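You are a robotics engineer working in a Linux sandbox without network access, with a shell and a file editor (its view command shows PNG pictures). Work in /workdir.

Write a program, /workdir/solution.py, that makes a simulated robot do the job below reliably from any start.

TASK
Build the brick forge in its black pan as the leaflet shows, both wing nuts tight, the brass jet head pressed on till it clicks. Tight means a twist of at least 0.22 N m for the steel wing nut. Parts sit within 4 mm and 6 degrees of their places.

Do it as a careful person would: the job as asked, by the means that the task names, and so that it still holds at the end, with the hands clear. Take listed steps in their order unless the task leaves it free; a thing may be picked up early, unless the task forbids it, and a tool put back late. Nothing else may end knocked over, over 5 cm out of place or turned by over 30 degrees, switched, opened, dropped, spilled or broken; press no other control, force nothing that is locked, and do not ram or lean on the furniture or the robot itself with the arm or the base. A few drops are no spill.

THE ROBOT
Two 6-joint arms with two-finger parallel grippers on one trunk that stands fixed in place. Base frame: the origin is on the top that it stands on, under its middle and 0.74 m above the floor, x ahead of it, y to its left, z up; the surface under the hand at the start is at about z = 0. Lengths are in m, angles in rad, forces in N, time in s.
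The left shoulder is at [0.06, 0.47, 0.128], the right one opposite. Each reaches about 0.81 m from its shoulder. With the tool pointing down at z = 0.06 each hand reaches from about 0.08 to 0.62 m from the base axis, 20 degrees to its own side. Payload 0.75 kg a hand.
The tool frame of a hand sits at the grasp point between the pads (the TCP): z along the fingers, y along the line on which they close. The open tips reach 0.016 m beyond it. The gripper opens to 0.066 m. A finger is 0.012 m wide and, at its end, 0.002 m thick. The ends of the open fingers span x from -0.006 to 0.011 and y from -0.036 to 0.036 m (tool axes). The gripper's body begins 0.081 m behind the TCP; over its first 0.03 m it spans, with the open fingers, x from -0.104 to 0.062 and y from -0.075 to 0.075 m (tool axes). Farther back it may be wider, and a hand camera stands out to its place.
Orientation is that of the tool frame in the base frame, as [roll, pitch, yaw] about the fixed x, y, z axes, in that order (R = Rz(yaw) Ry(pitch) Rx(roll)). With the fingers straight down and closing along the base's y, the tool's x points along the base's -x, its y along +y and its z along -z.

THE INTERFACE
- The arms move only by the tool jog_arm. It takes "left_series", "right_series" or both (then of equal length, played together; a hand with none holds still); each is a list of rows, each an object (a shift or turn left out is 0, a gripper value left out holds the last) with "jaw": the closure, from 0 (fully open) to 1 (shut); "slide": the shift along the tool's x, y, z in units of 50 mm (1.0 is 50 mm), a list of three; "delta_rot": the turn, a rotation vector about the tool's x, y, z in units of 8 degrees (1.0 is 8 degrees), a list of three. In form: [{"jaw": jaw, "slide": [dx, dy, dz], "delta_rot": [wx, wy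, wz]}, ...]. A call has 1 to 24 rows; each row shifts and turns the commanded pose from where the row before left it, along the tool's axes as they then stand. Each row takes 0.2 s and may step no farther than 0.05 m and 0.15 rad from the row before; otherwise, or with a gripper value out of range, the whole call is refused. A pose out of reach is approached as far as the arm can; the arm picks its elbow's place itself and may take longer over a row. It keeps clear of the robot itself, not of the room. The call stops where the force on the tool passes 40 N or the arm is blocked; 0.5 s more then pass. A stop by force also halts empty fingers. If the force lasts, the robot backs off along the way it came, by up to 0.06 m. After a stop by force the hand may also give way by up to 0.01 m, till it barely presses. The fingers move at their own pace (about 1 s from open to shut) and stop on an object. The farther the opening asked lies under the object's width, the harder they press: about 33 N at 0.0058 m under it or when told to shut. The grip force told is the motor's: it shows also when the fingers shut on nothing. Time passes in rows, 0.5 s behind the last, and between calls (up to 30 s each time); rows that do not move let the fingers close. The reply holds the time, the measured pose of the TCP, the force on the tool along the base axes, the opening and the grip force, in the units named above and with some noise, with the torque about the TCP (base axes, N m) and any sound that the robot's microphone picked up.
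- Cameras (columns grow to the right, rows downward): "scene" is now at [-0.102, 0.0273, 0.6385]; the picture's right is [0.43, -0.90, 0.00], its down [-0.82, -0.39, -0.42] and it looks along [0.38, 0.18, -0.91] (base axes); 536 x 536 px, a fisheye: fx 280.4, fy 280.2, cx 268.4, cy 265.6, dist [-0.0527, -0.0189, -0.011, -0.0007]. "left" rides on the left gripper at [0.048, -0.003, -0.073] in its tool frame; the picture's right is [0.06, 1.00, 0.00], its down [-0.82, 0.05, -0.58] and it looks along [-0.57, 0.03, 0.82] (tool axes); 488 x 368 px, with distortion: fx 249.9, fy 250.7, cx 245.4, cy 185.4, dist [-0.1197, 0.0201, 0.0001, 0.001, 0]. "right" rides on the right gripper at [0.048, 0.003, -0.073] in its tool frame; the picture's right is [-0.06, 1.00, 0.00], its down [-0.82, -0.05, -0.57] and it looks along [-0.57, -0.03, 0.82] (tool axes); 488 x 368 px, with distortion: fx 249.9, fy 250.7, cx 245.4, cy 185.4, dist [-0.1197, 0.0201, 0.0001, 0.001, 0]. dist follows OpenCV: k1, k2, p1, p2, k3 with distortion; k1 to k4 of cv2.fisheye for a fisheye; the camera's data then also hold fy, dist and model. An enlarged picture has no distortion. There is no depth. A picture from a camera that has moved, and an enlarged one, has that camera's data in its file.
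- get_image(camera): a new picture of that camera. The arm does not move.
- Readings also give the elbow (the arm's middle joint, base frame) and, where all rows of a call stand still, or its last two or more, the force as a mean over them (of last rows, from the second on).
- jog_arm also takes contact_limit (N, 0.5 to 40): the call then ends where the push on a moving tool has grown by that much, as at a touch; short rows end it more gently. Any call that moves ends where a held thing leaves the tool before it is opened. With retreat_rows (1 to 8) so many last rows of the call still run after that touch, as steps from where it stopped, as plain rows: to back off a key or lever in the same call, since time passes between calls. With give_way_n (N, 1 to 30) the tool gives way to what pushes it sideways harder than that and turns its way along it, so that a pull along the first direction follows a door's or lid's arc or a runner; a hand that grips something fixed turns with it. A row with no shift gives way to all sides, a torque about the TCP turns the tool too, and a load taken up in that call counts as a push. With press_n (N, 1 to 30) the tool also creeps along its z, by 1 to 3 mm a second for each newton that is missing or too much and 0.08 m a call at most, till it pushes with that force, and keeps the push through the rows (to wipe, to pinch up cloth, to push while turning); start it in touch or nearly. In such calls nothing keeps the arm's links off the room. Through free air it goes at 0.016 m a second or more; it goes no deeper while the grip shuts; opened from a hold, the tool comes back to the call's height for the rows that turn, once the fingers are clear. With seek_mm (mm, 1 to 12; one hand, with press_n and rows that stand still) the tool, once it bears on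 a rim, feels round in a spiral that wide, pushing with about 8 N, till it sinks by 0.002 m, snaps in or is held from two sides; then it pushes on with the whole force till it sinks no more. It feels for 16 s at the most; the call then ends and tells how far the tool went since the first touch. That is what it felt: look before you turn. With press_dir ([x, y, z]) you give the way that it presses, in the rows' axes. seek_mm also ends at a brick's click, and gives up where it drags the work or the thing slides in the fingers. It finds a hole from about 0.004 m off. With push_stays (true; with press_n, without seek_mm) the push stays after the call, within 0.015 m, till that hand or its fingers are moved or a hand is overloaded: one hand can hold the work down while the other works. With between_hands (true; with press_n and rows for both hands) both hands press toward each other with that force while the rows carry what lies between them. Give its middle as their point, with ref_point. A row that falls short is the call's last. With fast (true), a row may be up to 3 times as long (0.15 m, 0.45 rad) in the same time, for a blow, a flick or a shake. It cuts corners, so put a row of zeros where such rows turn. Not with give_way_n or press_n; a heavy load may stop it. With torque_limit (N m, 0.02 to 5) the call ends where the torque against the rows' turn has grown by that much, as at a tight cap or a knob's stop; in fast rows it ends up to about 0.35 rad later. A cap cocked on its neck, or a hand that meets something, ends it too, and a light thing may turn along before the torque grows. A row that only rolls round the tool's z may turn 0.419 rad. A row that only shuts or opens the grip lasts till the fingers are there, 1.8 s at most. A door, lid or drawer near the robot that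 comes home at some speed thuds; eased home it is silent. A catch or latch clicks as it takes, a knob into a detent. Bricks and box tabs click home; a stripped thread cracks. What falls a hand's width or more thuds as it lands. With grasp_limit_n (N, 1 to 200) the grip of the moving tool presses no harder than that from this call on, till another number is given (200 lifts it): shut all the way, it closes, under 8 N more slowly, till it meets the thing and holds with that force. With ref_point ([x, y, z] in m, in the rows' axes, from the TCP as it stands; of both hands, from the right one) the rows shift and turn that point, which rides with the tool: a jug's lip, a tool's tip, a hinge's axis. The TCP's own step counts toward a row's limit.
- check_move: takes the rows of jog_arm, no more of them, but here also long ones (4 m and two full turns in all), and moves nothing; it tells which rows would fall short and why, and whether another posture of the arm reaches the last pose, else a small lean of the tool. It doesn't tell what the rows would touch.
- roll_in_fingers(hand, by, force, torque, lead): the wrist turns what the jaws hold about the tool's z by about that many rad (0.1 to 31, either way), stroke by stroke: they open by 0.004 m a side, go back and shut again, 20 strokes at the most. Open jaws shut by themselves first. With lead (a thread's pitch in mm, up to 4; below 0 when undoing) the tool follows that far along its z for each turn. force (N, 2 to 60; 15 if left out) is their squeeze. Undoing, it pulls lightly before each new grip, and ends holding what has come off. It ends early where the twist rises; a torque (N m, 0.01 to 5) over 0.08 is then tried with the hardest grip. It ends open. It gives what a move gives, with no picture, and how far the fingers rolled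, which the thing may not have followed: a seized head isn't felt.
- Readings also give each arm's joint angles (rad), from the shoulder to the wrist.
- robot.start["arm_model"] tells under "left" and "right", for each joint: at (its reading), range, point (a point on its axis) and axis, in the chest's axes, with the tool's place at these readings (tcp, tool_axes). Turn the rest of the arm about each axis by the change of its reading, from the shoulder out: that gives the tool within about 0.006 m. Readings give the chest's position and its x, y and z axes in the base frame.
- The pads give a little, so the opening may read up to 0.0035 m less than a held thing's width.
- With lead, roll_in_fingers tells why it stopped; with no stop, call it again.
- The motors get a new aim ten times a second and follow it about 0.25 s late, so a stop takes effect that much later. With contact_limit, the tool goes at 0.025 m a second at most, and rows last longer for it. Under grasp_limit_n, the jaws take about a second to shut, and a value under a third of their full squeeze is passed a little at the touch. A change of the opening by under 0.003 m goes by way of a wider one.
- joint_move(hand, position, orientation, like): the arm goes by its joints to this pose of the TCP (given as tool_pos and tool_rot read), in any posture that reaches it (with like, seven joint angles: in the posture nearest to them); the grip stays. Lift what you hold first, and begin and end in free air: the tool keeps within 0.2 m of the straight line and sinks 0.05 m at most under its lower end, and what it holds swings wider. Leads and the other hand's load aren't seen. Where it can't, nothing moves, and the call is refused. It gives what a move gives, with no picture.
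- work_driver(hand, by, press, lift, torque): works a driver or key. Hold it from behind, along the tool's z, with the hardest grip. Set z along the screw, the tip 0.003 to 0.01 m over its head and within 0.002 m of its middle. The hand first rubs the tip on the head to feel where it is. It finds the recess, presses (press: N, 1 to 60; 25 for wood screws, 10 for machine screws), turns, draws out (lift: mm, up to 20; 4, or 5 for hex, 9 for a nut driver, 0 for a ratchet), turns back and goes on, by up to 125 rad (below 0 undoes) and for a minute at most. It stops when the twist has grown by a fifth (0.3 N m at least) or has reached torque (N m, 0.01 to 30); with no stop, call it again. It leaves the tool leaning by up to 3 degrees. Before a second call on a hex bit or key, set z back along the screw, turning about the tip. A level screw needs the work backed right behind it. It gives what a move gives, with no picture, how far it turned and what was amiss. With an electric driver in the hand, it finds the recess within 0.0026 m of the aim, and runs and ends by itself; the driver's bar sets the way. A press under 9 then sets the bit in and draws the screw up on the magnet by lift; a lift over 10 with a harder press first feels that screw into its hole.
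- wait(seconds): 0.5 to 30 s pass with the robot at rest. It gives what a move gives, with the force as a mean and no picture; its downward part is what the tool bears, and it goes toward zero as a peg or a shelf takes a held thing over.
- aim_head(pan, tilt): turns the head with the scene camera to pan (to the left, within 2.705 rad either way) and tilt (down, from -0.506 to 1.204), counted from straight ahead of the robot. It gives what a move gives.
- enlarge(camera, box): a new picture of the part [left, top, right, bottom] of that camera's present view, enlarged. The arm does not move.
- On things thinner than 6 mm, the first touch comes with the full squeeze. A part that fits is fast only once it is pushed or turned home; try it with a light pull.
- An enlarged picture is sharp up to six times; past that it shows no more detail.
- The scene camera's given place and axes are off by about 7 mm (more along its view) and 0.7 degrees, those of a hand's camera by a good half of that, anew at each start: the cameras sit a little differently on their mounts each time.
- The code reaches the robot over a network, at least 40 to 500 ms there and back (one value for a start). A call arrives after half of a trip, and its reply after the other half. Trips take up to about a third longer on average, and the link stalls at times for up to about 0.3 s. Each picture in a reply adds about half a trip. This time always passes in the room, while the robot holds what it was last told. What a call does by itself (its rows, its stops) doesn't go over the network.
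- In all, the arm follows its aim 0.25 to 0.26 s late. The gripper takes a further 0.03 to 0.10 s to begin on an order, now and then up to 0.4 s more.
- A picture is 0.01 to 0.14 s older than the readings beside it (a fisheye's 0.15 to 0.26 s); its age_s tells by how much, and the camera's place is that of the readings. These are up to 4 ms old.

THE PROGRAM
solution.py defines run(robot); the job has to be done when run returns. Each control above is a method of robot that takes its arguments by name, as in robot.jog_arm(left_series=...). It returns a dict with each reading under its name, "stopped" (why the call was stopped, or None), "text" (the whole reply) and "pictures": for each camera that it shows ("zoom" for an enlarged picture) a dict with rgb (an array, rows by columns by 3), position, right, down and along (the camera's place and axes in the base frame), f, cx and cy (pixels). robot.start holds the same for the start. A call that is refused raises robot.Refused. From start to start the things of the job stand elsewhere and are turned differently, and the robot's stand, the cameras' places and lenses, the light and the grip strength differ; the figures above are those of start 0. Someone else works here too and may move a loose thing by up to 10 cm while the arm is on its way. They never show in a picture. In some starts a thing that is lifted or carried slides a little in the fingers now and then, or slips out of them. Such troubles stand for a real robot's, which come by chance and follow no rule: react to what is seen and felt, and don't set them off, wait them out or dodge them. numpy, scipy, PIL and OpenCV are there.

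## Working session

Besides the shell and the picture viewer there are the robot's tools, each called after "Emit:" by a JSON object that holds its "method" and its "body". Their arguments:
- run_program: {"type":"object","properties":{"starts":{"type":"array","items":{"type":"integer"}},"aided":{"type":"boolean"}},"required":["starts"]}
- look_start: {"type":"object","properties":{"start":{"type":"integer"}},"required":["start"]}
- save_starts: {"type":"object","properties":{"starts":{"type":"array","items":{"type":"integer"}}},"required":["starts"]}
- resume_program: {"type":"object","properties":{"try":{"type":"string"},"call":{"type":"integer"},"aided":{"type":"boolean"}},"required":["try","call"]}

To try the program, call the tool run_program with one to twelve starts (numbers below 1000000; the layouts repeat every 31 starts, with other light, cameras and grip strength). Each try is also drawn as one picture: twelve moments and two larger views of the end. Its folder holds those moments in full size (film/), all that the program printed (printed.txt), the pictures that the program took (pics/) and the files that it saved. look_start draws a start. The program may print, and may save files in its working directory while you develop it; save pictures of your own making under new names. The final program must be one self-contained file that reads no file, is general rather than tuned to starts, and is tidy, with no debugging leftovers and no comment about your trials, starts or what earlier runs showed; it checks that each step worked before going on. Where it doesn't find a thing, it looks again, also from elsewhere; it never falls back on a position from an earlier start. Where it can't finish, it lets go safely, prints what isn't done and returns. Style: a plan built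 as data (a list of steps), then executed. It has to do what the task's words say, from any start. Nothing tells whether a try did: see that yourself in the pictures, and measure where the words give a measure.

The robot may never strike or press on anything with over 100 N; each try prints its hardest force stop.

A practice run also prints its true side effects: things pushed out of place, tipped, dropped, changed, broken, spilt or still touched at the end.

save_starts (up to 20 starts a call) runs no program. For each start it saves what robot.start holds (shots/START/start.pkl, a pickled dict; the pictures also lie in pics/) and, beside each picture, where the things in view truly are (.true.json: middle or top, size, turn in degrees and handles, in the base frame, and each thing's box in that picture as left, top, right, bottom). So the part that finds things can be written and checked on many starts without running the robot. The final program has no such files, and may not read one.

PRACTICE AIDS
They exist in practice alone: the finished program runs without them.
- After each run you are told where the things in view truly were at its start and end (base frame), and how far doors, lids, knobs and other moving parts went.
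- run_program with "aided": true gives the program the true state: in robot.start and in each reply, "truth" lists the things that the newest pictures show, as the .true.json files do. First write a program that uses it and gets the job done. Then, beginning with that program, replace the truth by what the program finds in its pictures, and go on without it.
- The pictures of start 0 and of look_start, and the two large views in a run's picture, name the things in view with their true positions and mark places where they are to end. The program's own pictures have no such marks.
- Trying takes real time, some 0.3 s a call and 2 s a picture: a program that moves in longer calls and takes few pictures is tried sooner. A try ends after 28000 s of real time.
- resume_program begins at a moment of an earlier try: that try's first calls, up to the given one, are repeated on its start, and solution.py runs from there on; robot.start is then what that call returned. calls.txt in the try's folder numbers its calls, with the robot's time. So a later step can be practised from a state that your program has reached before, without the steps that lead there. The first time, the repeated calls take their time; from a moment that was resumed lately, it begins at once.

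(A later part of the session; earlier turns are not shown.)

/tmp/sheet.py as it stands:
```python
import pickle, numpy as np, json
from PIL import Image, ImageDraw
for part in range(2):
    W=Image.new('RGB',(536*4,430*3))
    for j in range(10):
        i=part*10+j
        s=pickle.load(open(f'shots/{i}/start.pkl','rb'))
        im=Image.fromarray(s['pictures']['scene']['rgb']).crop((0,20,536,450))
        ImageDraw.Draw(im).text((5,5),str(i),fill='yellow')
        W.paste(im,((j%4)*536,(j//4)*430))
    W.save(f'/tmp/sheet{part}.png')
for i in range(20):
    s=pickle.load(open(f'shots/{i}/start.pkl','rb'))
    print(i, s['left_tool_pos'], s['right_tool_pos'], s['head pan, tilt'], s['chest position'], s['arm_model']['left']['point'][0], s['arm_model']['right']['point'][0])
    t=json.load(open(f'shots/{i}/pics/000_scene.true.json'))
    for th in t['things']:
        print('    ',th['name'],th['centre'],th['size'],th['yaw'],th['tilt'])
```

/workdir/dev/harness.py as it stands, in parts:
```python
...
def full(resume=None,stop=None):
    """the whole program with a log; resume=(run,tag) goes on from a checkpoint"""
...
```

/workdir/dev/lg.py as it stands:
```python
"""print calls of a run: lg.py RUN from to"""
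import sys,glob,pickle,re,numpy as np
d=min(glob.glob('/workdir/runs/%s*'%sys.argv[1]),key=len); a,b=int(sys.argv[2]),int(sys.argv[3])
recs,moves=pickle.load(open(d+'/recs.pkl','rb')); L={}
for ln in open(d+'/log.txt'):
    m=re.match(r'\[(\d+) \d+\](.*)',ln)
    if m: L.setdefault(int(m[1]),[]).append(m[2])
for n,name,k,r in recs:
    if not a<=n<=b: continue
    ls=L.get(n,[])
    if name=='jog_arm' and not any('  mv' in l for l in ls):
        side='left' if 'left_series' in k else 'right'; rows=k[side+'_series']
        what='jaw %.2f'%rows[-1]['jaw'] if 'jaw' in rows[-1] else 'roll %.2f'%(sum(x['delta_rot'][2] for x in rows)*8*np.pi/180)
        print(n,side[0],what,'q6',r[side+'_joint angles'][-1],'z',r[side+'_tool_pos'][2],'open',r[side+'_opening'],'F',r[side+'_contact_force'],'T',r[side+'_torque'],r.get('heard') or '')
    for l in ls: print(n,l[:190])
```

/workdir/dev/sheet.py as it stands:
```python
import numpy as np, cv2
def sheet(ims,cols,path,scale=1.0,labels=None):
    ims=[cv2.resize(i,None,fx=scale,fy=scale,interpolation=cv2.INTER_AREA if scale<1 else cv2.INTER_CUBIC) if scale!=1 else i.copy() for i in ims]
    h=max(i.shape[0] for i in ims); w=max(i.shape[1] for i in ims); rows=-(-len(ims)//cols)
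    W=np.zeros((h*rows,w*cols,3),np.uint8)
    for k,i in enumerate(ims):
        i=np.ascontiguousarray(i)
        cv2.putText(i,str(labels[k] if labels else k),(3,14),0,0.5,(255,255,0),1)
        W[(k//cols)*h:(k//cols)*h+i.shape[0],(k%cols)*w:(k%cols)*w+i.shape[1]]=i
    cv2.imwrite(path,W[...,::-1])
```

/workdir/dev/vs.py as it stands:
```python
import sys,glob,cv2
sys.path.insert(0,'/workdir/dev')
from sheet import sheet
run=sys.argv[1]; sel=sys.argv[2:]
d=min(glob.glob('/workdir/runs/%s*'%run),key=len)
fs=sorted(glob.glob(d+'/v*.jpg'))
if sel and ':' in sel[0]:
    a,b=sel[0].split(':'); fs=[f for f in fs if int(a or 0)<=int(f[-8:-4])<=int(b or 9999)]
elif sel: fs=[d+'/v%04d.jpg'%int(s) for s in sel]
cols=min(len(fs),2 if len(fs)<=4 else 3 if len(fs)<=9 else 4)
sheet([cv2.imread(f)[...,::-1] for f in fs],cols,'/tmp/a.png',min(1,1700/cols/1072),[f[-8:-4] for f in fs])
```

View /tmp/a.png

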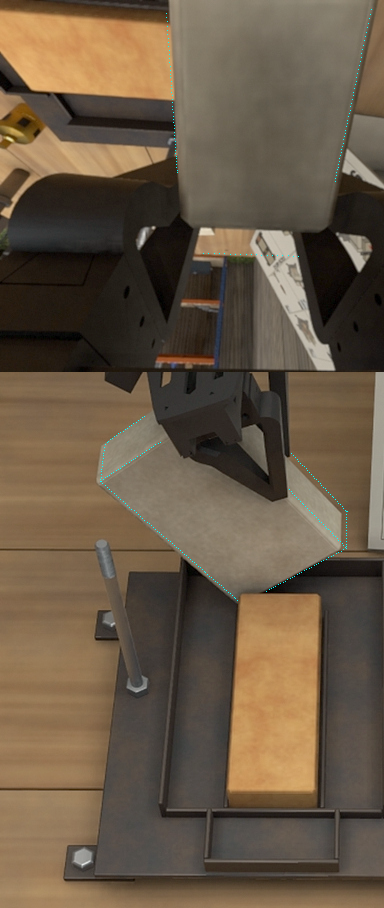

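```bash
cd /workdir/dev;  export OMP_NUM_THREADS=1 OPENBLAS_NUM_THREADS=1; (python3 t14.py 0 1 2 3 4 5 6 7 8 9 > /tmp/o1 &  python3 t14.py 10 11 12 13 14 15 16 17 18 19 > /tmp/o2; wait); cat /tmp/o1 /tmp/o2 | sed 's/ | /|/g' | cut -c1-260; cd ..; cat > solution.py <<'E'
import sys; sys.path.insert(0,'/workdir/dev')
from harness import *
run=full()
E
```

```text
0 9s |tile L-0(1.1)|back L-34(0.6)|wall L-34(0.7)|wall L-20(0.6)|roof R-20(0.3)|nut L-0(0.1)|nut L-0(0.4)[second nut]>[ 0.17 -0.  ]>R-0(0.1)|tube R-34(0.6)|jet R-27(1.2)|door L-0(1.0)
1 21s |tile R-20(1.2)|back L-0(0.6)[back wall]>[0.2  0.12]>R-20(0.3)|wall L-0(0.9)[first wall]>[0.2  0.12]>R-20(0.6)|wall L-20(0.6)|roof R-10(0.2)|nut L-0(0.8)|nut R-0(0.6n)|tube R-20(0.3)|jet R-20(0.5)|door L-34(2.1) out[-8.  2.][door]>[0.2  0.12]>L-0(1.0)
2 10s |tile L-0(2.3) out[-20.  20.]|back L-27(0.6)|wall L-34(0.7)|wall L-20(0.6)|roof R-20(0.3)|nut L-0(0.1)|nut L-10(0.5)[second nut]>[ 0.2  -0.09]>R-0(0.1)|tube R-34(0.6)|jet R-27(0.7)|door R-0(1.0)
3 6s |tile L-0(1.0) out[0. 8.]|back L-10(0.2)|wall L-20(0.6)|wall L-20(0.6)|roof R-20(0.3) out[ -7. -27.]|nut L-0(0.1)|nut R-0(1.3)|tube R-34(0.6)|jet R-34(0.8)|door R-0(1.0)
4 7s |tile R-0(1.0)|back L-27(0.6)|wall L-34(0.7)|wall L-20(0.6)|roof R-20(0.3) out[-6. -6.]|nut L-0(0.1)|nut L-0(0.5)[second nut]>[ 0.17 -0.09]>R-0(0.1)|tube R-34(0.6)|jet R-27(0.7)|door R-0(1.0)
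5 16s |tile L-20(1.3)|back L-41(0.8)|wall L-0(0.9)[first wall]>[0.2  0.09]>R-20(0.6)|wall L-20(0.6)|roof R-10(0.2)|nut L-0(0.8)|nut R-0(0.1)|tube R-20(0.3)|jet R-20(0.5)|door L-0(1.0)
6 5s |tile L-0(1.1)|back L-34(0.6)|wall L-34(0.7)|wall L-10(0.6)|roof R-20(0.3)|nut L-0(0.1)|nut R-0(0.1)|tube R-34(0.6)|jet R-27(0.7)|door R-0(1.0)
7 7s |tile L-0(1.1)|back L-27(0.6)|wall R-20(0.6)|wall L-20(0.6)|roof R-20(0.3)|nut L-0(0.1)|nut L-0(0.7)[second nut]>[0.17 0.09]>R-0(0.4)|tube R-34(0.6)|jet R-27(0.7)|door L-0(1.0)
8 6s |tile L-0(1.0)|back L-34(1.3n)|wall L-34(0.7)|wall L-20(0.6)|roof R-20(0.3)|nut L-0(0.1)|nut L27(1.3)[first nut]>[ 0.17 -0.09]>R-0(0.1)|tube R-34(0.6)|jet R-27(0.7)|door R-0(1.0)
9 6s |tile L-0(1.0)|back L-27(0.6)|wall L-34(0.7)|wall L-20(0.6)|roof R-20(0.3) out[  0. -72.]|nut L-0(0.1)|nut L-27(2.7n)[second nut]>[ 0.14 -0.12]>R-0(0.1)|tube R-34(0.6)|jet L-27(0.7)|door R-0(1.0)
10 9s |tile L-0(1.0)|back L-27(0.6)|wall R-20(0.6)|wall L-20(0.6)|roof R-20(0.3) out[ 17. -62.]|nut L-0(0.1)|nut L-41(2.7n)[first nut]>[ 0.2  -0.09]>R-0(0.1)|tube R-34(0.7)|jet R-27(0.7)|door R-0(1.0)
11 12s |tile R-0(1.0)|back L-34(0.6)|wall L-34(0.7)|wall L-20(0.6)|roof R-20(0.3)|nut L-0(0.1)|nut R-0(0.1)|tube R-34(0.6)|jet R34(2.4)|door R-0(1.0)
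12 13s |tile L-0(1.9) out[ 6. 10.]|back L-27(0.6)|wall L-34(0.7)|wall L-20(0.6)|roof R-20(0.3) out[-11. -11.]|nut L-0(0.1)|nut L-0(0.4)[second nut]>[ 0.2  -0.03]>R-0(0.1)|tube R-34(0.6)|jet R-27(0.7)|door R-0(1.0)
13 7s |tile L-0(1.0)|back L-20(0.3)|wall L-20(0.6)|wall L-20(0.6)|roof R-27(0.5)|nut L-0(0.1)|nut L-0(1.3)[second nut]>[0.17 0.09]>R-0(1.0)|tube L-20(0.3)|jet L-20(0.5)|door R-0(1.0)
14 26s |tile R-0(1.0)|back L-41(0.8)|wall L-0(0.9)[first wall]>[ 0.17 -0.06]>R-20(0.6)|wall L-20(0.6)|roof R-10(0.2)|nut L-0(0.8)|nut L-10(0.6)[second nut]>[ 0.2  -0.09]>R-0(0.1)|tube R-20(0.3)|jet R-41(2.2) out[ -6. -10.]|door R-0(1.0)
15 6s |tile L-0(1.1)|back L-27(0.6)|wall L-34(0.7)|wall L-20(0.6)|roof R-20(0.3) out[-19. -70.]|nut L-0(0.1)|nut L-10(0.7)[first nut]>[ 0.2  -0.09]>R-0(0.1)|tube R-34(0.6)|jet R-27(0.7)|door R-0(1.0)
16 14s |tile L-0(1.0)|back L-27(0.6)|wall R-20(0.6)|wall L-20(0.6)|roof R-20(0.3)|nut L-0(0.1)|nut L-20(0.7)[second nut]>[ 0.2  -0.09]>R-0(0.1)|tube R-34(0.6)|jet R-0(1.0)[jet head]>[ 0.17 -0.09]>R-27(0.7)|door R-0(1.0)
17 6s |tile L-0(1.0)|back L-34(0.6)|wall L-20(0.6)|wall L-20(0.6)|roof R-27(0.5)|nut L-0(0.1)|nut L-0(1.4)[second nut]>[0.17 0.09]>R-0(1.1)|tube R-41(0.7)|jet L-20(0.5)|door R-0(1.0)
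18 4s |tile L-0(1.1)|back L-34(0.6)|wall L-34(0.7)|wall L-20(0.6)|roof R-20(0.3)|nut L-0(0.1)|nut R-0(0.1)|tube R-34(0.6)|jet R-27(0.7)|door R-0(1.0)
19 10s |tile L-20(1.8)|back L-27(0.6)|wall L-34(0.7)|wall L-20(0.6)|roof R-20(0.3)|nut L-0(0.1)|nut L-0(0.7)[second nut]>[0.17 0.09]>R-0(0.4)|tube R-34(0.6)|jet R-27(0.7)|door R-0(1.0)
```

Emit:
{"method": "run_program", "body": {"starts": [1,3,4,5,8,9,10,11,12,13,14,15], "aided": true}}

```text
start 1: the program ran to its end; ended at 1276 s after 738 calls; force stops 0; side effects: none; picture: runs/026_start1/film.png
truly, at the start (base frame, m): orange hearth tile middle [0.228, 0.119, 0.013], turned -18.0 degrees; back wall brick middle [0.314, 0.413, 0.043], turned -2.0 degrees; long wall brick middle [0.352, 0.29, 0.043], turned -116.0 degrees; long wall brick middle [0.481, 0.213, 0.043], turned -9.0 degrees; orange door brick middle [0.221, -0.06, 0.028], turned 118.0 degrees; forge roof middle [0.357, -0.41, 0.031], turned 176.0 degrees; burner tube middle [0.399, -0.174, 0.058], turned -79.0 degrees; steel wing nut middle [0.144, -0.02, 0.013], turned 84.0 degrees; steel wing nut middle [0.23, 0.253, 0.013], turned -15.0 degrees; brass jet head middle [0.295, -0.236, 0.027], turned -169.0 degrees; leaflet middle [0.599, -0.249, 0.133], turned -95.0 degrees
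truly, at the end (base frame, m): orange hearth tile middle [0.369, -0.05, 0.041], turned 90.0 degrees; back wall brick middle [0.462, -0.05, 0.071], turned 91.0 degrees; long wall brick middle [0.369, -0.002, 0.071], turned -90.0 degrees; long wall brick middle [0.371, -0.097, 0.071], turned -90.0 degrees; orange door brick middle [0.221, -0.06, 0.028], turned 118.0 degrees; forge roof middle [0.387, -0.05, 0.144], turned 90.0 degrees; burner tube middle [0.399, -0.174, 0.058], turned -79.0 degrees; steel wing nut middle [0.386, -0.139, 0.159], turned -102.0 degrees; steel wing nut middle [0.386, 0.039, 0.153], turned -3.0 degrees; brass jet head middle [0.295, -0.236, 0.027], turned -169.0 degrees
[470] start the right wing nut: the right arm was stopped in row 4 (right hand): the held thing left the tool; the commanded pose is now the measured one
[522] start the right wing nut: no nut is in sight
[571] start the right wing nut: no nut is in sight
[622] start the right wing nut: no nut is in sight
[673] start the right wing nut: no nut is in sight
[725] start the right wing nut: no nut is in sight
[725] Stopped: could not start the right wing nut.  Not done: start the right wing nut, run the right wing nut down, tighten the right wing nut, tighten the left wing nut, tighten the right wing nut again, put the burner tube in, press the jet head on, lean the door into its slot, push the door upright
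cpu 326 sim 1273 calls 738 wall 23:49:04-00:31:29

start 3: the program ran to its end; ended at 514 s after 255 calls; force stops 2, the hardest at 40 N; side effects: bf roof is still touched; picture: runs/026_start3/film.png
truly, at the start (base frame, m): orange hearth tile middle [0.324, 0.228, 0.013], turned -36.0 degrees; back wall brick middle [0.299, 0.433, 0.043], turned -114.0 degrees; long wall brick middle [0.503, 0.44, 0.043], turned -85.0 degrees; long wall brick middle [0.56, 0.251, 0.043], turned 40.0 degrees; orange door brick middle [0.092, -0.207, 0.028], turned 103.0 degrees; forge roof middle [0.341, -0.134, 0.031], turned 8.0 degrees; burner tube middle [-0.004, -0.269, 0.058], turned -126.0 degrees; steel wing nut middle [0.173, 0.087, 0.013], turned 129.0 degrees; steel wing nut middle [0.062, 0.131, 0.013], turned -172.0 degrees; brass jet head middle [0.323, -0.336, 0.027], turned 13.0 degrees; leaflet middle [0.578, -0.249, 0.133], turned -88.0 degrees
truly, at the end (base frame, m): orange hearth tile middle [0.32, 0.049, 0.041], turned 90.0 degrees; back wall brick middle [0.412, 0.05, 0.071], turned -90.0 degrees; long wall brick middle [0.32, 0.003, 0.071], turned -90.0 degrees; long wall brick middle [0.319, 0.098, 0.071], turned 90.0 degrees; orange door brick middle [0.092, -0.207, 0.028], turned 103.0 degrees; forge roof middle [0.345, 0.032, 0.153], turned -88.0 degrees; burner tube middle [-0.004, -0.269, 0.058], turned -126.0 degrees; steel wing nut middle [0.173, 0.087, 0.013], turned 129.0 degrees; steel wing nut middle [0.062, 0.131, 0.013], turned -172.0 degrees; brass jet head middle [0.323, -0.336, 0.027], turned 13.0 degrees; leaflet middle [0.578, -0.249, 0.133], turned -88.0 degrees
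[227] lay the roof on: the right arm was stopped in row 2 (right hand): the force on the tool passed its limit at 40 N (the readings are from after the stop); the commanded pose is now the measured one
[234] lay the roof on: the right arm was stopped in row 4 (right hand): the force on the tool passed its limit at 40 N (the readings are from after the stop); the commanded pose is now the measured one
[239] lay the roof on: no way for the right hand
[243] lay the roof on: no way for the right hand
[247] lay the roof on: no way for the right hand
[251] lay the roof on: no way for the right hand
[251] Stopped: could not lay the roof on.  Not done: lay the roof on, start the left wing nut, run the left wing nut down, start the right wing nut, run the right wing nut down, tighten the right wing nut, tighten the left wing nut, tighten the right wing nut again, put the burner tube in, press the jet head on, lean the door into its slot, push the door upright
[255] The hands are not clear: no way for the right hand
cpu 229 sim 513 calls 255 wall 23:49:38-00:13:25

start 4: the program ran to its end; ended at 454 s after 256 calls; force stops 2, the hardest at 40 N; side effects: bf roof is still touched; picture: runs/026_start4/film.png
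truly, at the start (base frame, m): orange hearth tile middle [0.184, -0.034, 0.013], turned -165.0 degrees; back wall brick middle [0.201, 0.18, 0.043], turned -61.0 degrees; long wall brick middle [0.403, 0.211, 0.043], turned 136.0 degrees; long wall brick middle [0.433, 0.429, 0.043], turned -92.0 degrees; orange door brick middle [0.225, -0.232, 0.028], turned 70.0 degrees; forge roof middle [0.407, -0.212, 0.031], turned -85.0 degrees; burner tube middle [0.235, -0.362, 0.064], turned 114.0 degrees; steel wing nut middle [0.178, 0.293, 0.013], turned -105.0 degrees; steel wing nut middle [0.215, 0.381, 0.013], turned 150.0 degrees; brass jet head middle [0.044, -0.272, 0.027], turned -67.0 degrees; leaflet middle [0.621, -0.259, 0.133], turned -90.0 degrees
truly, at the end (base frame, m): orange hearth tile middle [0.37, -0.001, 0.041], turned -90.0 degrees; back wall brick middle [0.461, 0.0, 0.071], turned -90.0 degrees; long wall brick middle [0.37, 0.048, 0.071], turned 90.0 degrees; long wall brick middle [0.369, -0.047, 0.071], turned -90.0 degrees; orange door brick middle [0.225, -0.232, 0.028], turned 70.0 degrees; forge roof middle [0.389, -0.019, 0.154], turned -83.0 degrees; burner tube middle [0.235, -0.362, 0.064], turned 114.0 degrees; steel wing nut middle [0.178, 0.293, 0.013], turned -105.0 degrees; steel wing nut middle [0.215, 0.381, 0.013], turned 150.0 degrees; brass jet head middle [0.044, -0.272, 0.027], turned -67.0 degrees; leaflet middle [0.621, -0.259, 0.133], turned -90.0 degrees
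[225] lay the roof on: the right arm was stopped in row 7 (right hand): the arm was blocked; the commanded pose is now the measured one
[232] lay the roof on: the right arm was stopped in row 4 (right hand): the force on the tool passed its limit at 40 N (the readings are from after the stop); the commanded pose is now the measured one
[239] lay the roof on: the right arm was stopped in row 4 (right hand): the force on the tool passed its limit at 40 N (the readings are from after the stop); the commanded pose is now the measured one
[244] lay the roof on: no way for the right hand
[248] lay the roof on: no way for the right hand
[252] lay the roof on: no way for the right hand
[252] Stopped: could not lay the roof on.  Not done: lay the roof on, start the left wing nut, run the left wing nut down, start the right wing nut, run the right wing nut down, tighten the right wing nut, tighten the left wing nut, tighten the right wing nut again, put the burner tube in, press the jet head on, lean the door into its slot, push the door upright
[256] The hands are not clear: no way for the right hand
cpu 227 sim 454 calls 256 wall 23:49:38-00:11:18

start 5: the program ran to its end; ended at 1149 s after 735 calls; force stops 0; side effects: none; picture: runs/026_start5/film.png
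truly, at the start (base frame, m): orange hearth tile middle [0.166, 0.28, 0.013], turned -34.0 degrees; back wall brick middle [0.559, 0.112, 0.043], turned 172.0 degrees; long wall brick middle [0.357, 0.244, 0.043], turned -94.0 degrees; long wall brick middle [0.311, 0.406, 0.043], turned -176.0 degrees; orange door brick middle [0.146, 0.13, 0.028], turned -135.0 degrees; forge roof middle [0.385, -0.334, 0.031], turned -95.0 degrees; burner tube middle [0.225, -0.179, 0.058], turned -57.0 degrees; steel wing nut middle [0.104, -0.01, 0.013], turned 47.0 degrees; steel wing nut middle [0.183, -0.064, 0.013], turned -104.0 degrees; brass jet head middle [0.139, -0.174, 0.027], turned 43.0 degrees
truly, at the end (base frame, m): orange hearth tile middle [0.369, -0.049, 0.041], turned 90.0 degrees; back wall brick middle [0.462, -0.05, 0.071], turned 90.0 degrees; long wall brick middle [0.371, -0.096, 0.071], turned -90.0 degrees; long wall brick middle [0.369, -0.003, 0.071], turned 90.0 degrees; orange door brick middle [0.146, 0.13, 0.028], turned -135.0 degrees; forge roof middle [0.387, -0.05, 0.144], turned 89.0 degrees; burner tube middle [0.225, -0.179, 0.058], turned -57.0 degrees; steel wing nut middle [0.387, -0.139, 0.16], turned -164.0 degrees; steel wing nut middle [0.386, 0.039, 0.153], turned -13.0 degrees; brass jet head middle [0.139, -0.174, 0.027], turned 43.0 degrees; leaflet middle [0.62, -0.392, 0.133], turned -90.0 degrees
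[278] lay the roof on: the right arm was stopped in row 8 (right hand): the held thing left the tool; the commanded pose is now the measured one
[462] start the right wing nut: the second nut does not sit in the hand as it did
[514] start the right wing nut: no nut is in sight
[566] start the right wing nut: no nut is in sight
[619] start the right wing nut: no nut is in sight
[672] start the right wing nut: no nut is in sight
[722] start the right wing nut: no nut is in sight
[722] Stopped: could not start the right wing nut.  Not done: start the right wing nut, run the right wing nut down, tighten the right wing nut, tighten the left wing nut, tighten the right wing nut again, put the burner tube in, press the jet head on, lean the door into its slot, push the door upright
cpu 301 sim 1148 calls 735 wall 23:48:40-00:30:23

start 8: the program ran to its end; ended at 1585 s after 981 calls; force stops 0; side effects: none; picture: runs/026_start8/film.png
truly, at the start (base frame, m): orange hearth tile middle [0.396, 0.222, 0.013], turned 78.0 degrees; back wall brick middle [0.585, 0.089, 0.043], turned 1.0 degrees; long wall brick middle [0.601, 0.205, 0.043], turned 178.0 degrees; long wall brick middle [0.471, 0.374, 0.043], turned 106.0 degrees; orange door brick middle [0.248, -0.475, 0.028], turned -153.0 degrees; forge roof middle [0.385, -0.252, 0.031], turned 5.0 degrees; burner tube middle [0.228, -0.329, 0.064], turned -174.0 degrees; steel wing nut middle [0.403, 0.141, 0.013], turned 119.0 degrees; steel wing nut middle [0.15, 0.113, 0.013], turned -179.0 degrees; brass jet head middle [0.159, -0.237, 0.027], turned -5.0 degrees; leaflet middle [0.617, -0.239, 0.133], turned -91.0 degrees
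truly, at the end (base frame, m): orange hearth tile middle [0.369, 0.0, 0.041], turned 90.0 degrees; long wall brick middle [0.37, -0.046, 0.07], turned -90.0 degrees; long wall brick middle [0.37, 0.048, 0.07], turned 90.0 degrees; orange door brick middle [0.27, 0.001, 0.058], turned -90.0 degrees; forge roof middle [0.388, 0.002, 0.143], turned 90.0 degrees; burner tube middle [0.388, 0.002, 0.179], turned 68.0 degrees; steel wing nut middle [0.387, -0.089, 0.152], turned 87.0 degrees; steel wing nut middle [0.386, 0.089, 0.153], turned 101.0 degrees; brass jet head middle [0.387, 0.002, 0.248], turned -7.0 degrees
[133] stand the right wall: the left arm was stopped in row 15 (left hand): the held thing left the tool; the commanded pose is now the measured one
[275] lay the roof on: the roof does not sit in the hand as it did
[874] push the door upright: the door is 7.0 mm and 9.3 degrees off its place
[894] push the door upright: the door is 6.7 mm and 10.1 degrees off its place
[913] push the door upright: the door is 6.7 mm and 9.5 degrees off its place
[933] push the door upright: the door is 6.9 mm and 8.4 degrees off its place
[954] push the door upright: the door is 6.8 mm and 9.3 degrees off its place
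[974] push the door upright: the door is 6.3 mm and 9.9 degrees off its place
[974] Stopped: could not push the door upright.  Not done: push the door upright
cpu 304 sim 1585 calls 981 wall 23:49:36-00:44:01

start 9: the program ran to its end; ended at 279 s after 155 calls; force stops 0; side effects: bf side1 is still touched; picture: runs/026_start9/film.png
truly, at the start (base frame, m): orange hearth tile middle [0.454, 0.228, 0.013], turned 90.0 degrees; back wall brick middle [0.155, 0.041, 0.043], turned 72.0 degrees; long wall brick middle [0.243, 0.26, 0.043], turned -81.0 degrees; long wall brick middle [0.535, 0.368, 0.043], turned 92.0 degrees; orange door brick middle [0.064, -0.212, 0.028], turned -1.0 degrees; forge roof middle [0.356, -0.144, 0.031], turned 167.0 degrees; burner tube middle [0.181, -0.206, 0.058], turned 60.0 degrees; steel wing nut middle [0.327, 0.385, 0.013], turned -71.0 degrees; steel wing nut middle [0.162, 0.374, 0.013], turned -156.0 degrees; brass jet head middle [0.178, -0.059, 0.027], turned 114.0 degrees
truly, at the end (base frame, m): orange hearth tile middle [0.369, 0.0, 0.041], turned 90.0 degrees; back wall brick middle [0.461, 0.0, 0.071], turned 90.0 degrees; long wall brick middle [0.357, -0.047, 0.077], turned -90.0 degrees; long wall brick middle [0.535, 0.368, 0.043], turned 92.0 degrees; orange door brick middle [0.064, -0.212, 0.028], turned -1.0 degrees; forge roof middle [0.356, -0.144, 0.031], turned 167.0 degrees; burner tube middle [0.181, -0.206, 0.058], turned 60.0 degrees; steel wing nut middle [0.327, 0.385, 0.013], turned -71.0 degrees; steel wing nut middle [0.162, 0.374, 0.013], turned -156.0 degrees; brass jet head middle [0.178, -0.059, 0.027], turned 114.0 degrees; leaflet middle [0.611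, -0.325, 0.133], turned -90.0 degrees
[152] stand the right wall: the first wall does not sit in the hand as it did
 see_in_hand
    fits = [world.measure(view, name, need=np.inf) for view in views]
            ~~~~~~~~~~~~~^^^^^^^^^^^^^^^^^^^^^^^^^
  File "/workdir/dev/sol.py", line 743, in measure
    fit = view.fit(T, SHAPES[PARTS[name]], self.scene(view.camera, [name]), H @ self.P @ H.T + FIT_FLOOR)
  File "/workdir/dev/sol.py", line 418, in fit
    edges = self.edges(here, solids, scene)
  File "/workdir/dev/sol.py", line 337, in edges
    marks = np.arange(1.0, ends[-1], np.clip(ends[-1] / count, 2.5, 9))
                           ~~~~^^^^
IndexError: index -1 is out of bounds for axis 0 with size 0

cpu 100 sim 278 calls 155 wall 23:49:06-00:02:18

start 10: the program ran to its end; ended at 580 s after 332 calls; force stops 4, the hardest at 40 N; side effects: none; picture: runs/026_start10/film.png
truly, at the start (base frame, m): orange hearth tile middle [0.16, -0.061, 0.013], turned 148.0 degrees; back wall brick middle [0.597, 0.262, 0.043], turned 119.0 degrees; long wall brick middle [0.149, 0.125, 0.043], turned -161.0 degrees; long wall brick middle [0.326, 0.379, 0.043], turned 147.0 degrees; orange door brick middle [0.207, -0.207, 0.028], turned -96.0 degrees; forge roof middle [0.371, -0.154, 0.031], turned 13.0 degrees; burner tube middle [0.193, -0.394, 0.058], turned 115.0 degrees; steel wing nut middle [0.516, 0.054, 0.013], turned -106.0 degrees; steel wing nut middle [0.185, 0.288, 0.013], turned -145.0 degrees; brass jet head middle [0.336, -0.494, 0.027], turned 137.0 degrees; leaflet middle [0.623, -0.342, 0.133], turned -92.0 degrees
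truly, at the end (base frame, m): orange hearth tile middle [0.369, 0.001, 0.041], turned 90.0 degrees; back wall brick middle [0.461, 0.0, 0.071], turned 90.0 degrees; long wall brick middle [0.369, -0.047, 0.071], turned 90.0 degrees; long wall brick middle [0.369, 0.047, 0.071], turned 90.0 degrees; orange door brick middle [0.207, -0.207, 0.028], turned -96.0 degrees; forge roof middle [0.381, -0.24, 0.031], turned -90.0 degrees; burner tube middle [0.193, -0.394, 0.058], turned 115.0 degrees; steel wing nut middle [0.516, 0.054, 0.013], turned -106.0 degrees; steel wing nut middle [0.185, 0.288, 0.013], turned -145.0 degrees; brass jet head middle [0.336, -0.494, 0.027], turned 137.0 degrees; leaflet middle [0.623, -0.342, 0.133], turned -92.0 degrees
[224] lay the roof on: the right arm was stopped in row 8 (right hand): the arm was blocked; the commanded pose is now the measured one
[231] lay the roof on: the right arm was stopped in row 4 (right hand): the force on the tool passed its limit at 40 N (the readings are from after the stop); the commanded pose is now the measured one
[238] lay the roof on: the right arm was stopped in row 4 (right hand): the force on the tool passed its limit at 40 N (the readings are from after the stop); the commanded pose is now the measured one
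[292] lay the roof on: the right arm was stopped in row 5 (right hand): the arm was blocked; the commanded pose is now the measured one
[299] lay the roof on: the right arm was stopped in row 4 (right hand): the force on the tool passed its limit at 40 N (the readings are from after the stop); the commanded pose is now the measured one
[306] lay the roof on: the right arm was stopped in row 3 (right hand): the force on the tool passed its limit at 40 N (the readings are from after the stop); the commanded pose is now the measured one
[306] Stopped: could not lay the roof on.  Not done: lay the roof on, start the left wing nut, run the left wing nut down, start the right wing nut, run the right wing nut down, tighten the right wing nut, tighten the left wing nut, tighten the right wing nut again, put the burner tube in, press the jet head on, lean the door into its slot, push the door upright
cpu 240 sim 579 calls 332 wall 23:49:31-00:14:54

start 11: the program ran to its end; ended at 181 s after 92 calls; force stops 1, the hardest at 40 N; side effects: bf back is still touched; picture: runs/026_start11/film.png
truly, at the start (base frame, m): orange hearth tile middle [0.144, 0.065, 0.013], turned -173.0 degrees; back wall brick middle [0.551, 0.024, 0.043], turned 107.0 degrees; long wall brick middle [0.185, 0.26, 0.043], turned 23.0 degrees; long wall brick middle [0.393, 0.331, 0.043], turned -147.0 degrees; orange door brick middle [0.086, -0.241, 0.028], turned -144.0 degrees; forge roof middle [0.38, -0.236, 0.031], turned 98.0 degrees; burner tube middle [0.353, -0.414, 0.058], turned 93.0 degrees; steel wing nut middle [0.21, -0.08, 0.013], turned 21.0 degrees; steel wing nut middle [0.382, 0.191, 0.013], turned 74.0 degrees; brass jet head middle [0.126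, -0.356, 0.027], turned 32.0 degrees; leaflet middle [0.608, -0.315, 0.133], turned -87.0 degrees
truly, at the end (base frame, m): orange hearth tile middle [0.37, 0.001, 0.041], turned -90.0 degrees; back wall brick middle [0.515, 0.018, 0.064], turned 100.0 degrees; long wall brick middle [0.185, 0.26, 0.043], turned 23.0 degrees; long wall brick middle [0.393, 0.331, 0.043], turned -147.0 degrees; orange door brick middle [0.086, -0.241, 0.028], turned -144.0 degrees; forge roof middle [0.38, -0.236, 0.031], turned 98.0 degrees; burner tube middle [0.353, -0.414, 0.058], turned 93.0 degrees; steel wing nut middle [0.21, -0.08, 0.013], turned 21.0 degrees; steel wing nut middle [0.382, 0.191, 0.013], turned 74.0 degrees; brass jet head middle [0.126, -0.356, 0.027], turned 32.0 degrees; leaflet middle [0.608, -0.315, 0.133], turned -87.0 degrees
[89] stand the back wall: the left arm was stopped in row 5 (left hand): the force on the tool passed its limit at 40 N (the readings are from after the stop); the commanded pose is now the measured one
 in see_in_hand
    fits = [world.measure(view, name, need=np.inf) for view in views]
            ~~~~~~~~~~~~~^^^^^^^^^^^^^^^^^^^^^^^^^
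  File "/workdir/dev/sol.py", line 743, in measure
    fit = view.fit(T, SHAPES[PARTS[name]], self.scene(view.camera, [name]), H @ self.P @ H.T + FIT_FLOOR)
  File "/workdir/dev/sol.py", line 409, in fit
    edges = self.edges(T, solids, scene)
  File "/workdir/dev/sol.py", line 337, in edges
    marks = np.arange(1.0, ends[-1], np.clip(ends[-1] / count, 2.5, 9))
                           ~~~~^^^^
IndexError: index -1 is out of bounds for axis 0 with size 0

cpu 92 sim 180 calls 92 wall 23:49:13-23:59:58

start 12: the program ran to its end; ended at 637 s after 398 calls; force stops 2, the hardest at 40 N; side effects: none; picture: runs/026_start12/film.png
truly, at the start (base frame, m): orange hearth tile middle [0.401, 0.181, 0.013], turned -13.0 degrees; back wall brick middle [0.272, 0.212, 0.043], turned -174.0 degrees; long wall brick middle [0.096, 0.246, 0.043], turned -55.0 degrees; long wall brick middle [0.233, 0.462, 0.043], turned -160.0 degrees; orange door brick middle [0.181, -0.113, 0.028], turned -31.0 degrees; forge roof middle [0.376, -0.197, 0.031], turned -4.0 degrees; burner tube middle [0.196, -0.23, 0.058], turned 42.0 degrees; steel wing nut middle [0.151, 0.092, 0.013], turned -102.0 degrees; steel wing nut middle [0.382, 0.437, 0.013], turned -8.0 degrees; brass jet head middle [0.404, -0.366, 0.027], turned -167.0 degrees; leaflet middle [0.62, -0.286, 0.133], turned -93.0 degrees
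truly, at the end (base frame, m): orange hearth tile middle [0.369, 0.0, 0.041], turned -90.0 degrees; back wall brick middle [0.462, -0.001, 0.071], turned 90.0 degrees; long wall brick middle [0.369, -0.048, 0.071], turned 90.0 degrees; long wall brick middle [0.37, 0.046, 0.071], turned 90.0 degrees; orange door brick middle [0.181, -0.113, 0.028], turned -31.0 degrees; forge roof middle [0.386, 0.0, 0.144], turned -90.0 degrees; burner tube middle [0.196, -0.23, 0.058], turned 42.0 degrees; steel wing nut middle [0.151, 0.092, 0.013], turned -102.0 degrees; steel wing nut middle [0.382, 0.437, 0.013], turned -8.0 degrees; brass jet head middle [0.404, -0.366, 0.027], turned -167.0 degrees
[229] lay the roof on: the right arm was stopped in row 3 (right hand): the arm was blocked; the commanded pose is now the measured one
[236] lay the roof on: the right arm was stopped in row 6 (right hand): the force on the tool passed its limit at 40 N (the readings are from after the stop); the commanded pose is now the measured one
[243] lay the roof on: the right arm was stopped in row 4 (right hand): the force on the tool passed its limit at 40 N (the readings are from after the stop); the commanded pose is now the measured one
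[321] lay the roof on: the roof is not seen in its place
[332] lay the roof on: the roof is not where it should be
[385] lay the roof on: no roof is in sight
[385] Stopped: could not lay the roof on.  Not done: lay the roof on, start the left wing nut, run the left wing nut down, start the right wing nut, run the right wing nut down, tighten the right wing nut, tighten the left wing nut, tighten the right wing nut again, put the burner tube in, press the jet head on, lean the door into its slot, push the door upright
cpu 237 sim 636 calls 398 wall 23:48:42-00:15:33

start 13: the program ran to its end; ended at 604 s after 333 calls; force stops 0; side effects: none; picture: runs/026_start13/film.png
truly, at the start (base frame, m): orange hearth tile middle [0.33, 0.211, 0.013], turned -105.0 degrees; back wall brick middle [0.202, 0.31, 0.043], turned -97.0 degrees; long wall brick middle [0.034, 0.251, 0.043], turned -38.0 degrees; long wall brick middle [0.424, 0.517, 0.043], turned -35.0 degrees; orange door brick middle [0.153, -0.34, 0.028], turned -83.0 degrees; forge roof middle [0.331, -0.244, 0.031], turned -170.0 degrees; burner tube middle [0.113, -0.155, 0.058], turned -31.0 degrees; steel wing nut middle [0.206, 0.131, 0.013], turned -1.0 degrees; steel wing nut middle [0.464, 0.332, 0.013], turned -120.0 degrees; brass jet head middle [0.217, -0.04, 0.027], turned -111.0 degrees; leaflet middle [0.607, -0.222, 0.133], turned -94.0 degrees
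truly, at the end (base frame, m): orange hearth tile middle [0.369, 0.05, 0.041], turned -90.0 degrees; back wall brick middle [0.462, 0.049, 0.071], turned -90.0 degrees; long wall brick middle [0.369, 0.097, 0.071], turned 90.0 degrees; long wall brick middle [0.37, 0.004, 0.071], turned -90.0 degrees; orange door brick middle [0.153, -0.34, 0.028], turned -83.0 degrees; forge roof middle [0.387, 0.051, 0.144], turned 90.0 degrees; burner tube middle [0.113, -0.155, 0.058], turned -31.0 degrees; steel wing nut middle [0.206, 0.131, 0.013], turned -1.0 degrees; steel wing nut middle [0.386, 0.139, 0.153], turned -7.0 degrees; brass jet head middle [0.217, -0.04, 0.027], turned -111.0 degrees
[309] start the right wing nut: no nut can be reached
[318] start the right wing nut: no nut can be reached
[321] start the right wing nut: no nut can be reached
[324] start the right wing nut: no nut can be reached
[327] start the right wing nut: no nut can be reached
[330] start the right wing nut: no nut can be reached
[330] Stopped: could not start the right wing nut.  Not done: start the right wing nut, run the right wing nut down, tighten the right wing nut, tighten the left wing nut, tighten the right wing nut again, put the burner tube in, press the jet head on, lean the door into its slot, push the door upright
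cpu 162 sim 603 calls 333 wall 23:49:13-00:12:13

start 14: the program ran to its end; ended at 662 s after 320 calls; force stops 0; side effects: none; picture: runs/026_start14/film.png
truly, at the start (base frame, m): orange hearth tile middle [0.178, -0.058, 0.013], turned -15.0 degrees; back wall brick middle [0.369, 0.211, 0.043], turned 178.0 degrees; long wall brick middle [0.325, 0.091, 0.043], turned 82.0 degrees; long wall brick middle [0.187, 0.281, 0.043], turned -170.0 degrees; orange door brick middle [0.189, -0.198, 0.028], turned 17.0 degrees; forge roof middle [0.391, -0.371, 0.031], turned -87.0 degrees; burner tube middle [0.227, -0.405, 0.064], turned -81.0 degrees; steel wing nut middle [0.16, 0.081, 0.013], turned -111.0 degrees; steel wing nut middle [0.614, 0.229, 0.013], turned -172.0 degrees; brass jet head middle [0.341, -0.169, 0.027], turned -109.0 degrees; leaflet middle [0.625, -0.255, 0.133], turned -87.0 degrees
truly, at the end (base frame, m): orange hearth tile middle [0.369, -0.05, 0.041], turned -90.0 degrees; back wall brick middle [0.462, -0.05, 0.071], turned 91.0 degrees; long wall brick middle [0.37, -0.002, 0.071], turned 90.0 degrees; long wall brick middle [0.37, -0.098, 0.071], turned 90.0 degrees; orange door brick middle [0.189, -0.198, 0.028], turned 17.0 degrees; forge roof middle [0.388, -0.049, 0.144], turned -90.0 degrees; burner tube middle [0.227, -0.405, 0.064], turned -81.0 degrees; steel wing nut middle [0.16, 0.081, 0.013], turned -111.0 degrees; steel wing nut middle [0.614, 0.229, 0.013], turned -172.0 degrees; brass jet head middle [0.11, -0.024, 0.027], turned -63.0 degrees
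[298] start the left wing nut: no nut can be reached
[305] start the left wing nut: no nut can be reached
[308] start the left wing nut: no nut can be reached
[311] start the left wing nut: no nut can be reached
[314] start the left wing nut: no nut can be reached
[317] start the left wing nut: no nut can be reached
[317] Stopped: could not start the left wing nut.  Not done: start the left wing nut, run the left wing nut down, start the right wing nut, run the right wing nut down, tighten the right wing nut, tighten the left wing nut, tighten the right wing nut again, put the burner tube in, press the jet head on, lean the door into its slot, push the door upright
cpu 946 sim 662 calls 320 wall 23:48:40-00:27:58

start 15: the program ran to its end; ended at 1217 s after 803 calls; force stops 1, the hardest at 40 N; side effects: none; picture: runs/026_start15/film.png
truly, at the start (base frame, m): orange hearth tile middle [0.138, 0.095, 0.013], turned 78.0 degrees; back wall brick middle [0.395, 0.298, 0.043], turned 10.0 degrees; long wall brick middle [0.222, 0.28, 0.043], turned -144.0 degrees; long wall brick middle [0.526, 0.289, 0.043], turned -14.0 degrees; orange door brick middle [0.17, -0.199, 0.028], turned 177.0 degrees; forge roof middle [0.38, -0.138, 0.031], turned 0.0 degrees; burner tube middle [0.392, -0.351, 0.058], turned 80.0 degrees; steel wing nut middle [0.525, 0.142, 0.013], turned -40.0 degrees; steel wing nut middle [0.36, 0.418, 0.013], turned -151.0 degrees; brass jet head middle [0.149, -0.263, 0.027], turned -30.0 degrees; leaflet middle [0.621, -0.215, 0.133], turned -89.0 degrees
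truly, at the end (base frame, m): orange hearth tile middle [0.369, 0.0, 0.041], turned 90.0 degrees; back wall brick middle [0.463, 0.0, 0.071], turned -90.0 degrees; long wall brick middle [0.369, 0.047, 0.07], turned -90.0 degrees; long wall brick middle [0.37, -0.047, 0.07], turned -90.0 degrees; orange door brick middle [0.17, -0.199, 0.028], turned 177.0 degrees; forge roof middle [0.388, 0.001, 0.143], turned -90.0 degrees; burner tube middle [0.388, 0.001, 0.179], turned 78.0 degrees; steel wing nut middle [0.387, -0.089, 0.152], turned -91.0 degrees; steel wing nut middle [0.386, 0.089, 0.153], turned -81.0 degrees; brass jet head middle [0.388, 0.001, 0.248], turned -26.0 degrees
[209] lay the roof on: the right arm was stopped in row 6 (right hand): the force on the tool passed its limit at 40 N (the readings are from after the stop); the commanded pose is now the measured one
[215] lay the roof on: the right arm was stopped in row 4 (right hand): the held thing left the tool; the commanded pose is now the measured one
[723] lean the door into its slot: the leaflet has been moved
[737] lean the door into its slot: the leaflet has been moved
[752] lean the door into its slot: the leaflet has been moved
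[766] lean the door into its slot: the leaflet has been moved
[780] lean the door into its slot: the leaflet has been moved
[794] lean the door into its slot: the leaflet has been moved
[794] Stopped: could not lean the door into its slot.  Not done: lean the door into its slot, push the door upright
cpu 277 sim 1217 calls 803 wall 23:48:42-00:34:17
```

```bash
cd /workdir/dev; export OMP_NUM_THREADS=1 OPENBLAS_NUM_THREADS=1; for a in "3 218 234" "4 216 226" ; do set -- $a; echo == $1; python3 lg.py 026_start$1 $2 $3 | cut -c1-190 | sed 's/(the readings are.*//'; done; cd ..; python3 dev/vs.py 026_start3 $(ls runs/026_start3/v*.jpg | sed 's/.*v0*//;s/.jpg//' | awk '$1>=210 && $1<=231' | tail -4)
```

```text
== 3
218  look scene | pan 0.79/268  | tile 0.47/81  | first wall 0.92/93  | second wall 0.85/54  | roof 0.70/171 [-0.0, 0.1, -1.3, -0.8, 0.0, -0.1]  TRUE d[0, 5, 1] tilt 2/1
219    mv right 2 err [-1.2, -1.2, 12.8, 1.2, -0.3, -0.2] F [3.7, 9.9, -8.7] 
220    mv right 5 err [-1.6, -1.1, 8.1, 0.8, -0.3, 0.2] F [7.2, 14.1, -6.9] 
221    mv right 4 err [0.4, 0.0, 11.6, 1.1, -0.6, -0.2] F [10.6, 20.4, -4.8] 
222    mv right 5 err [-0.2, -3.1, 7.5, 0.2, -0.3, -0.0] F [14.0, 25.2, -4.1] 
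223    mv right 3 err [-0.1, 0.6, 12.2, 1.2, -0.6, -0.1] F [12.8, 25.1, -4.7] 
224    mv right 5 err [-1.6, -2.1, 6.4, 0.2, -0.1, -0.1] F [16.7, 33.4, -2.0] 
225    mv right 3 err [-0.1, 0.7, 11.5, 1.2, -0.5, -0.1] F [18.0, 34.4, -2.2] 
226    mv right 5 err [-1.6, -1.1, 2.9, 0.3, 0.0, -0.0] F [16.5, 31.1, -3.6] 
227  STOPPED stopped in row 2 (right hand): the force on the tool passed its limit at 40 N 
227    mv right 3 err [-0.9, -0.5, -2.3, -0.1, 0.1, -0.0] F [-1.6, -2.4, -5.6] 
227  PRINT lay the roof on: the right arm was stopped in row 2 (right hand): the force on the tool passed its limit at 40 N 
231  look right | roof 0.89/163 [8.7, 16.6, 13.4, 21.3, -10.9, -0.2]  TRUE d[1, 4, 1] tilt 2/1
231  look scene | roof 0.63/191   TRUE d[0, 5, 1] tilt 2/1
233    mv right 2 err [-0.9, 0.0, 5.2, 0.5, -0.1, 0.2] F [-5.4, -10.7, -9.2] 
234  STOPPED stopped in row 4 (right hand): the force on the tool passed its limit at 40 N 
234    mv right 21 err [2.6, -221.4, 3.2, 5.1, -2.6, 0.5] F [-5.2, -11.2, -8.9] 
234  PRINT lay the roof on: the right arm was stopped in row 4 (right hand): the force on the tool passed its limit at 40 N 
== 4
216  look right | pan 0.42/24  | roof 0.79/150   TRUE d[-2, 0, 0] tilt 0/1
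217  look scene | pan 0.84/109  | roof 0.71/206   TRUE d[-2, -1, -1] tilt 0/0
218    mv right 8 err [-0.4, 1.7, 3.6, 0.4, -0.4, 0.4] F [1.8, 0.8, -9.4] 
219    mv right 20 err [2.7, -2.4, 4.0, 0.3, -0.4, -0.2] F [-4.7, -8.1, -10.4] 
220    mv right 2 err [-1.8, -1.4, 21.3, 2.2, -1.3, -0.1] F [12.5, 20.5, -1.5] 
221  look right | roof 0.72/151   TRUE d[1, -1, 3] tilt 3/3
222  look scene | pan 0.78/278  | tile 0.36/81  | first wall 0.53/59  | second wall 0.60/56  | roof 0.66/179   TRUE d[1, -1, 3] tilt 3/2
223    mv right 3 err [-0.6, -2.1, 25.0, 1.9, -1.3, 0.1] F [16.2, 27.1, -5.1] 
224    mv right 10 err [-2.1, -1.3, 17.6, 1.7, -1.1, -0.1] F [13.2, 21.8, -8.0] 
225  STOPPED stopped in row 7 (right hand): the arm was blocked; the commanded pose is now the measured one
225    mv right 7 err [-0.0, -0.5, 22.7, 2.0, -1.4, -0.1] F [-2.1, -4.0, -7.2] 
225  PRINT lay the roof on: the right arm was stopped in row 7 (right hand): the arm was blocked; the commanded pose is now the measured one
```

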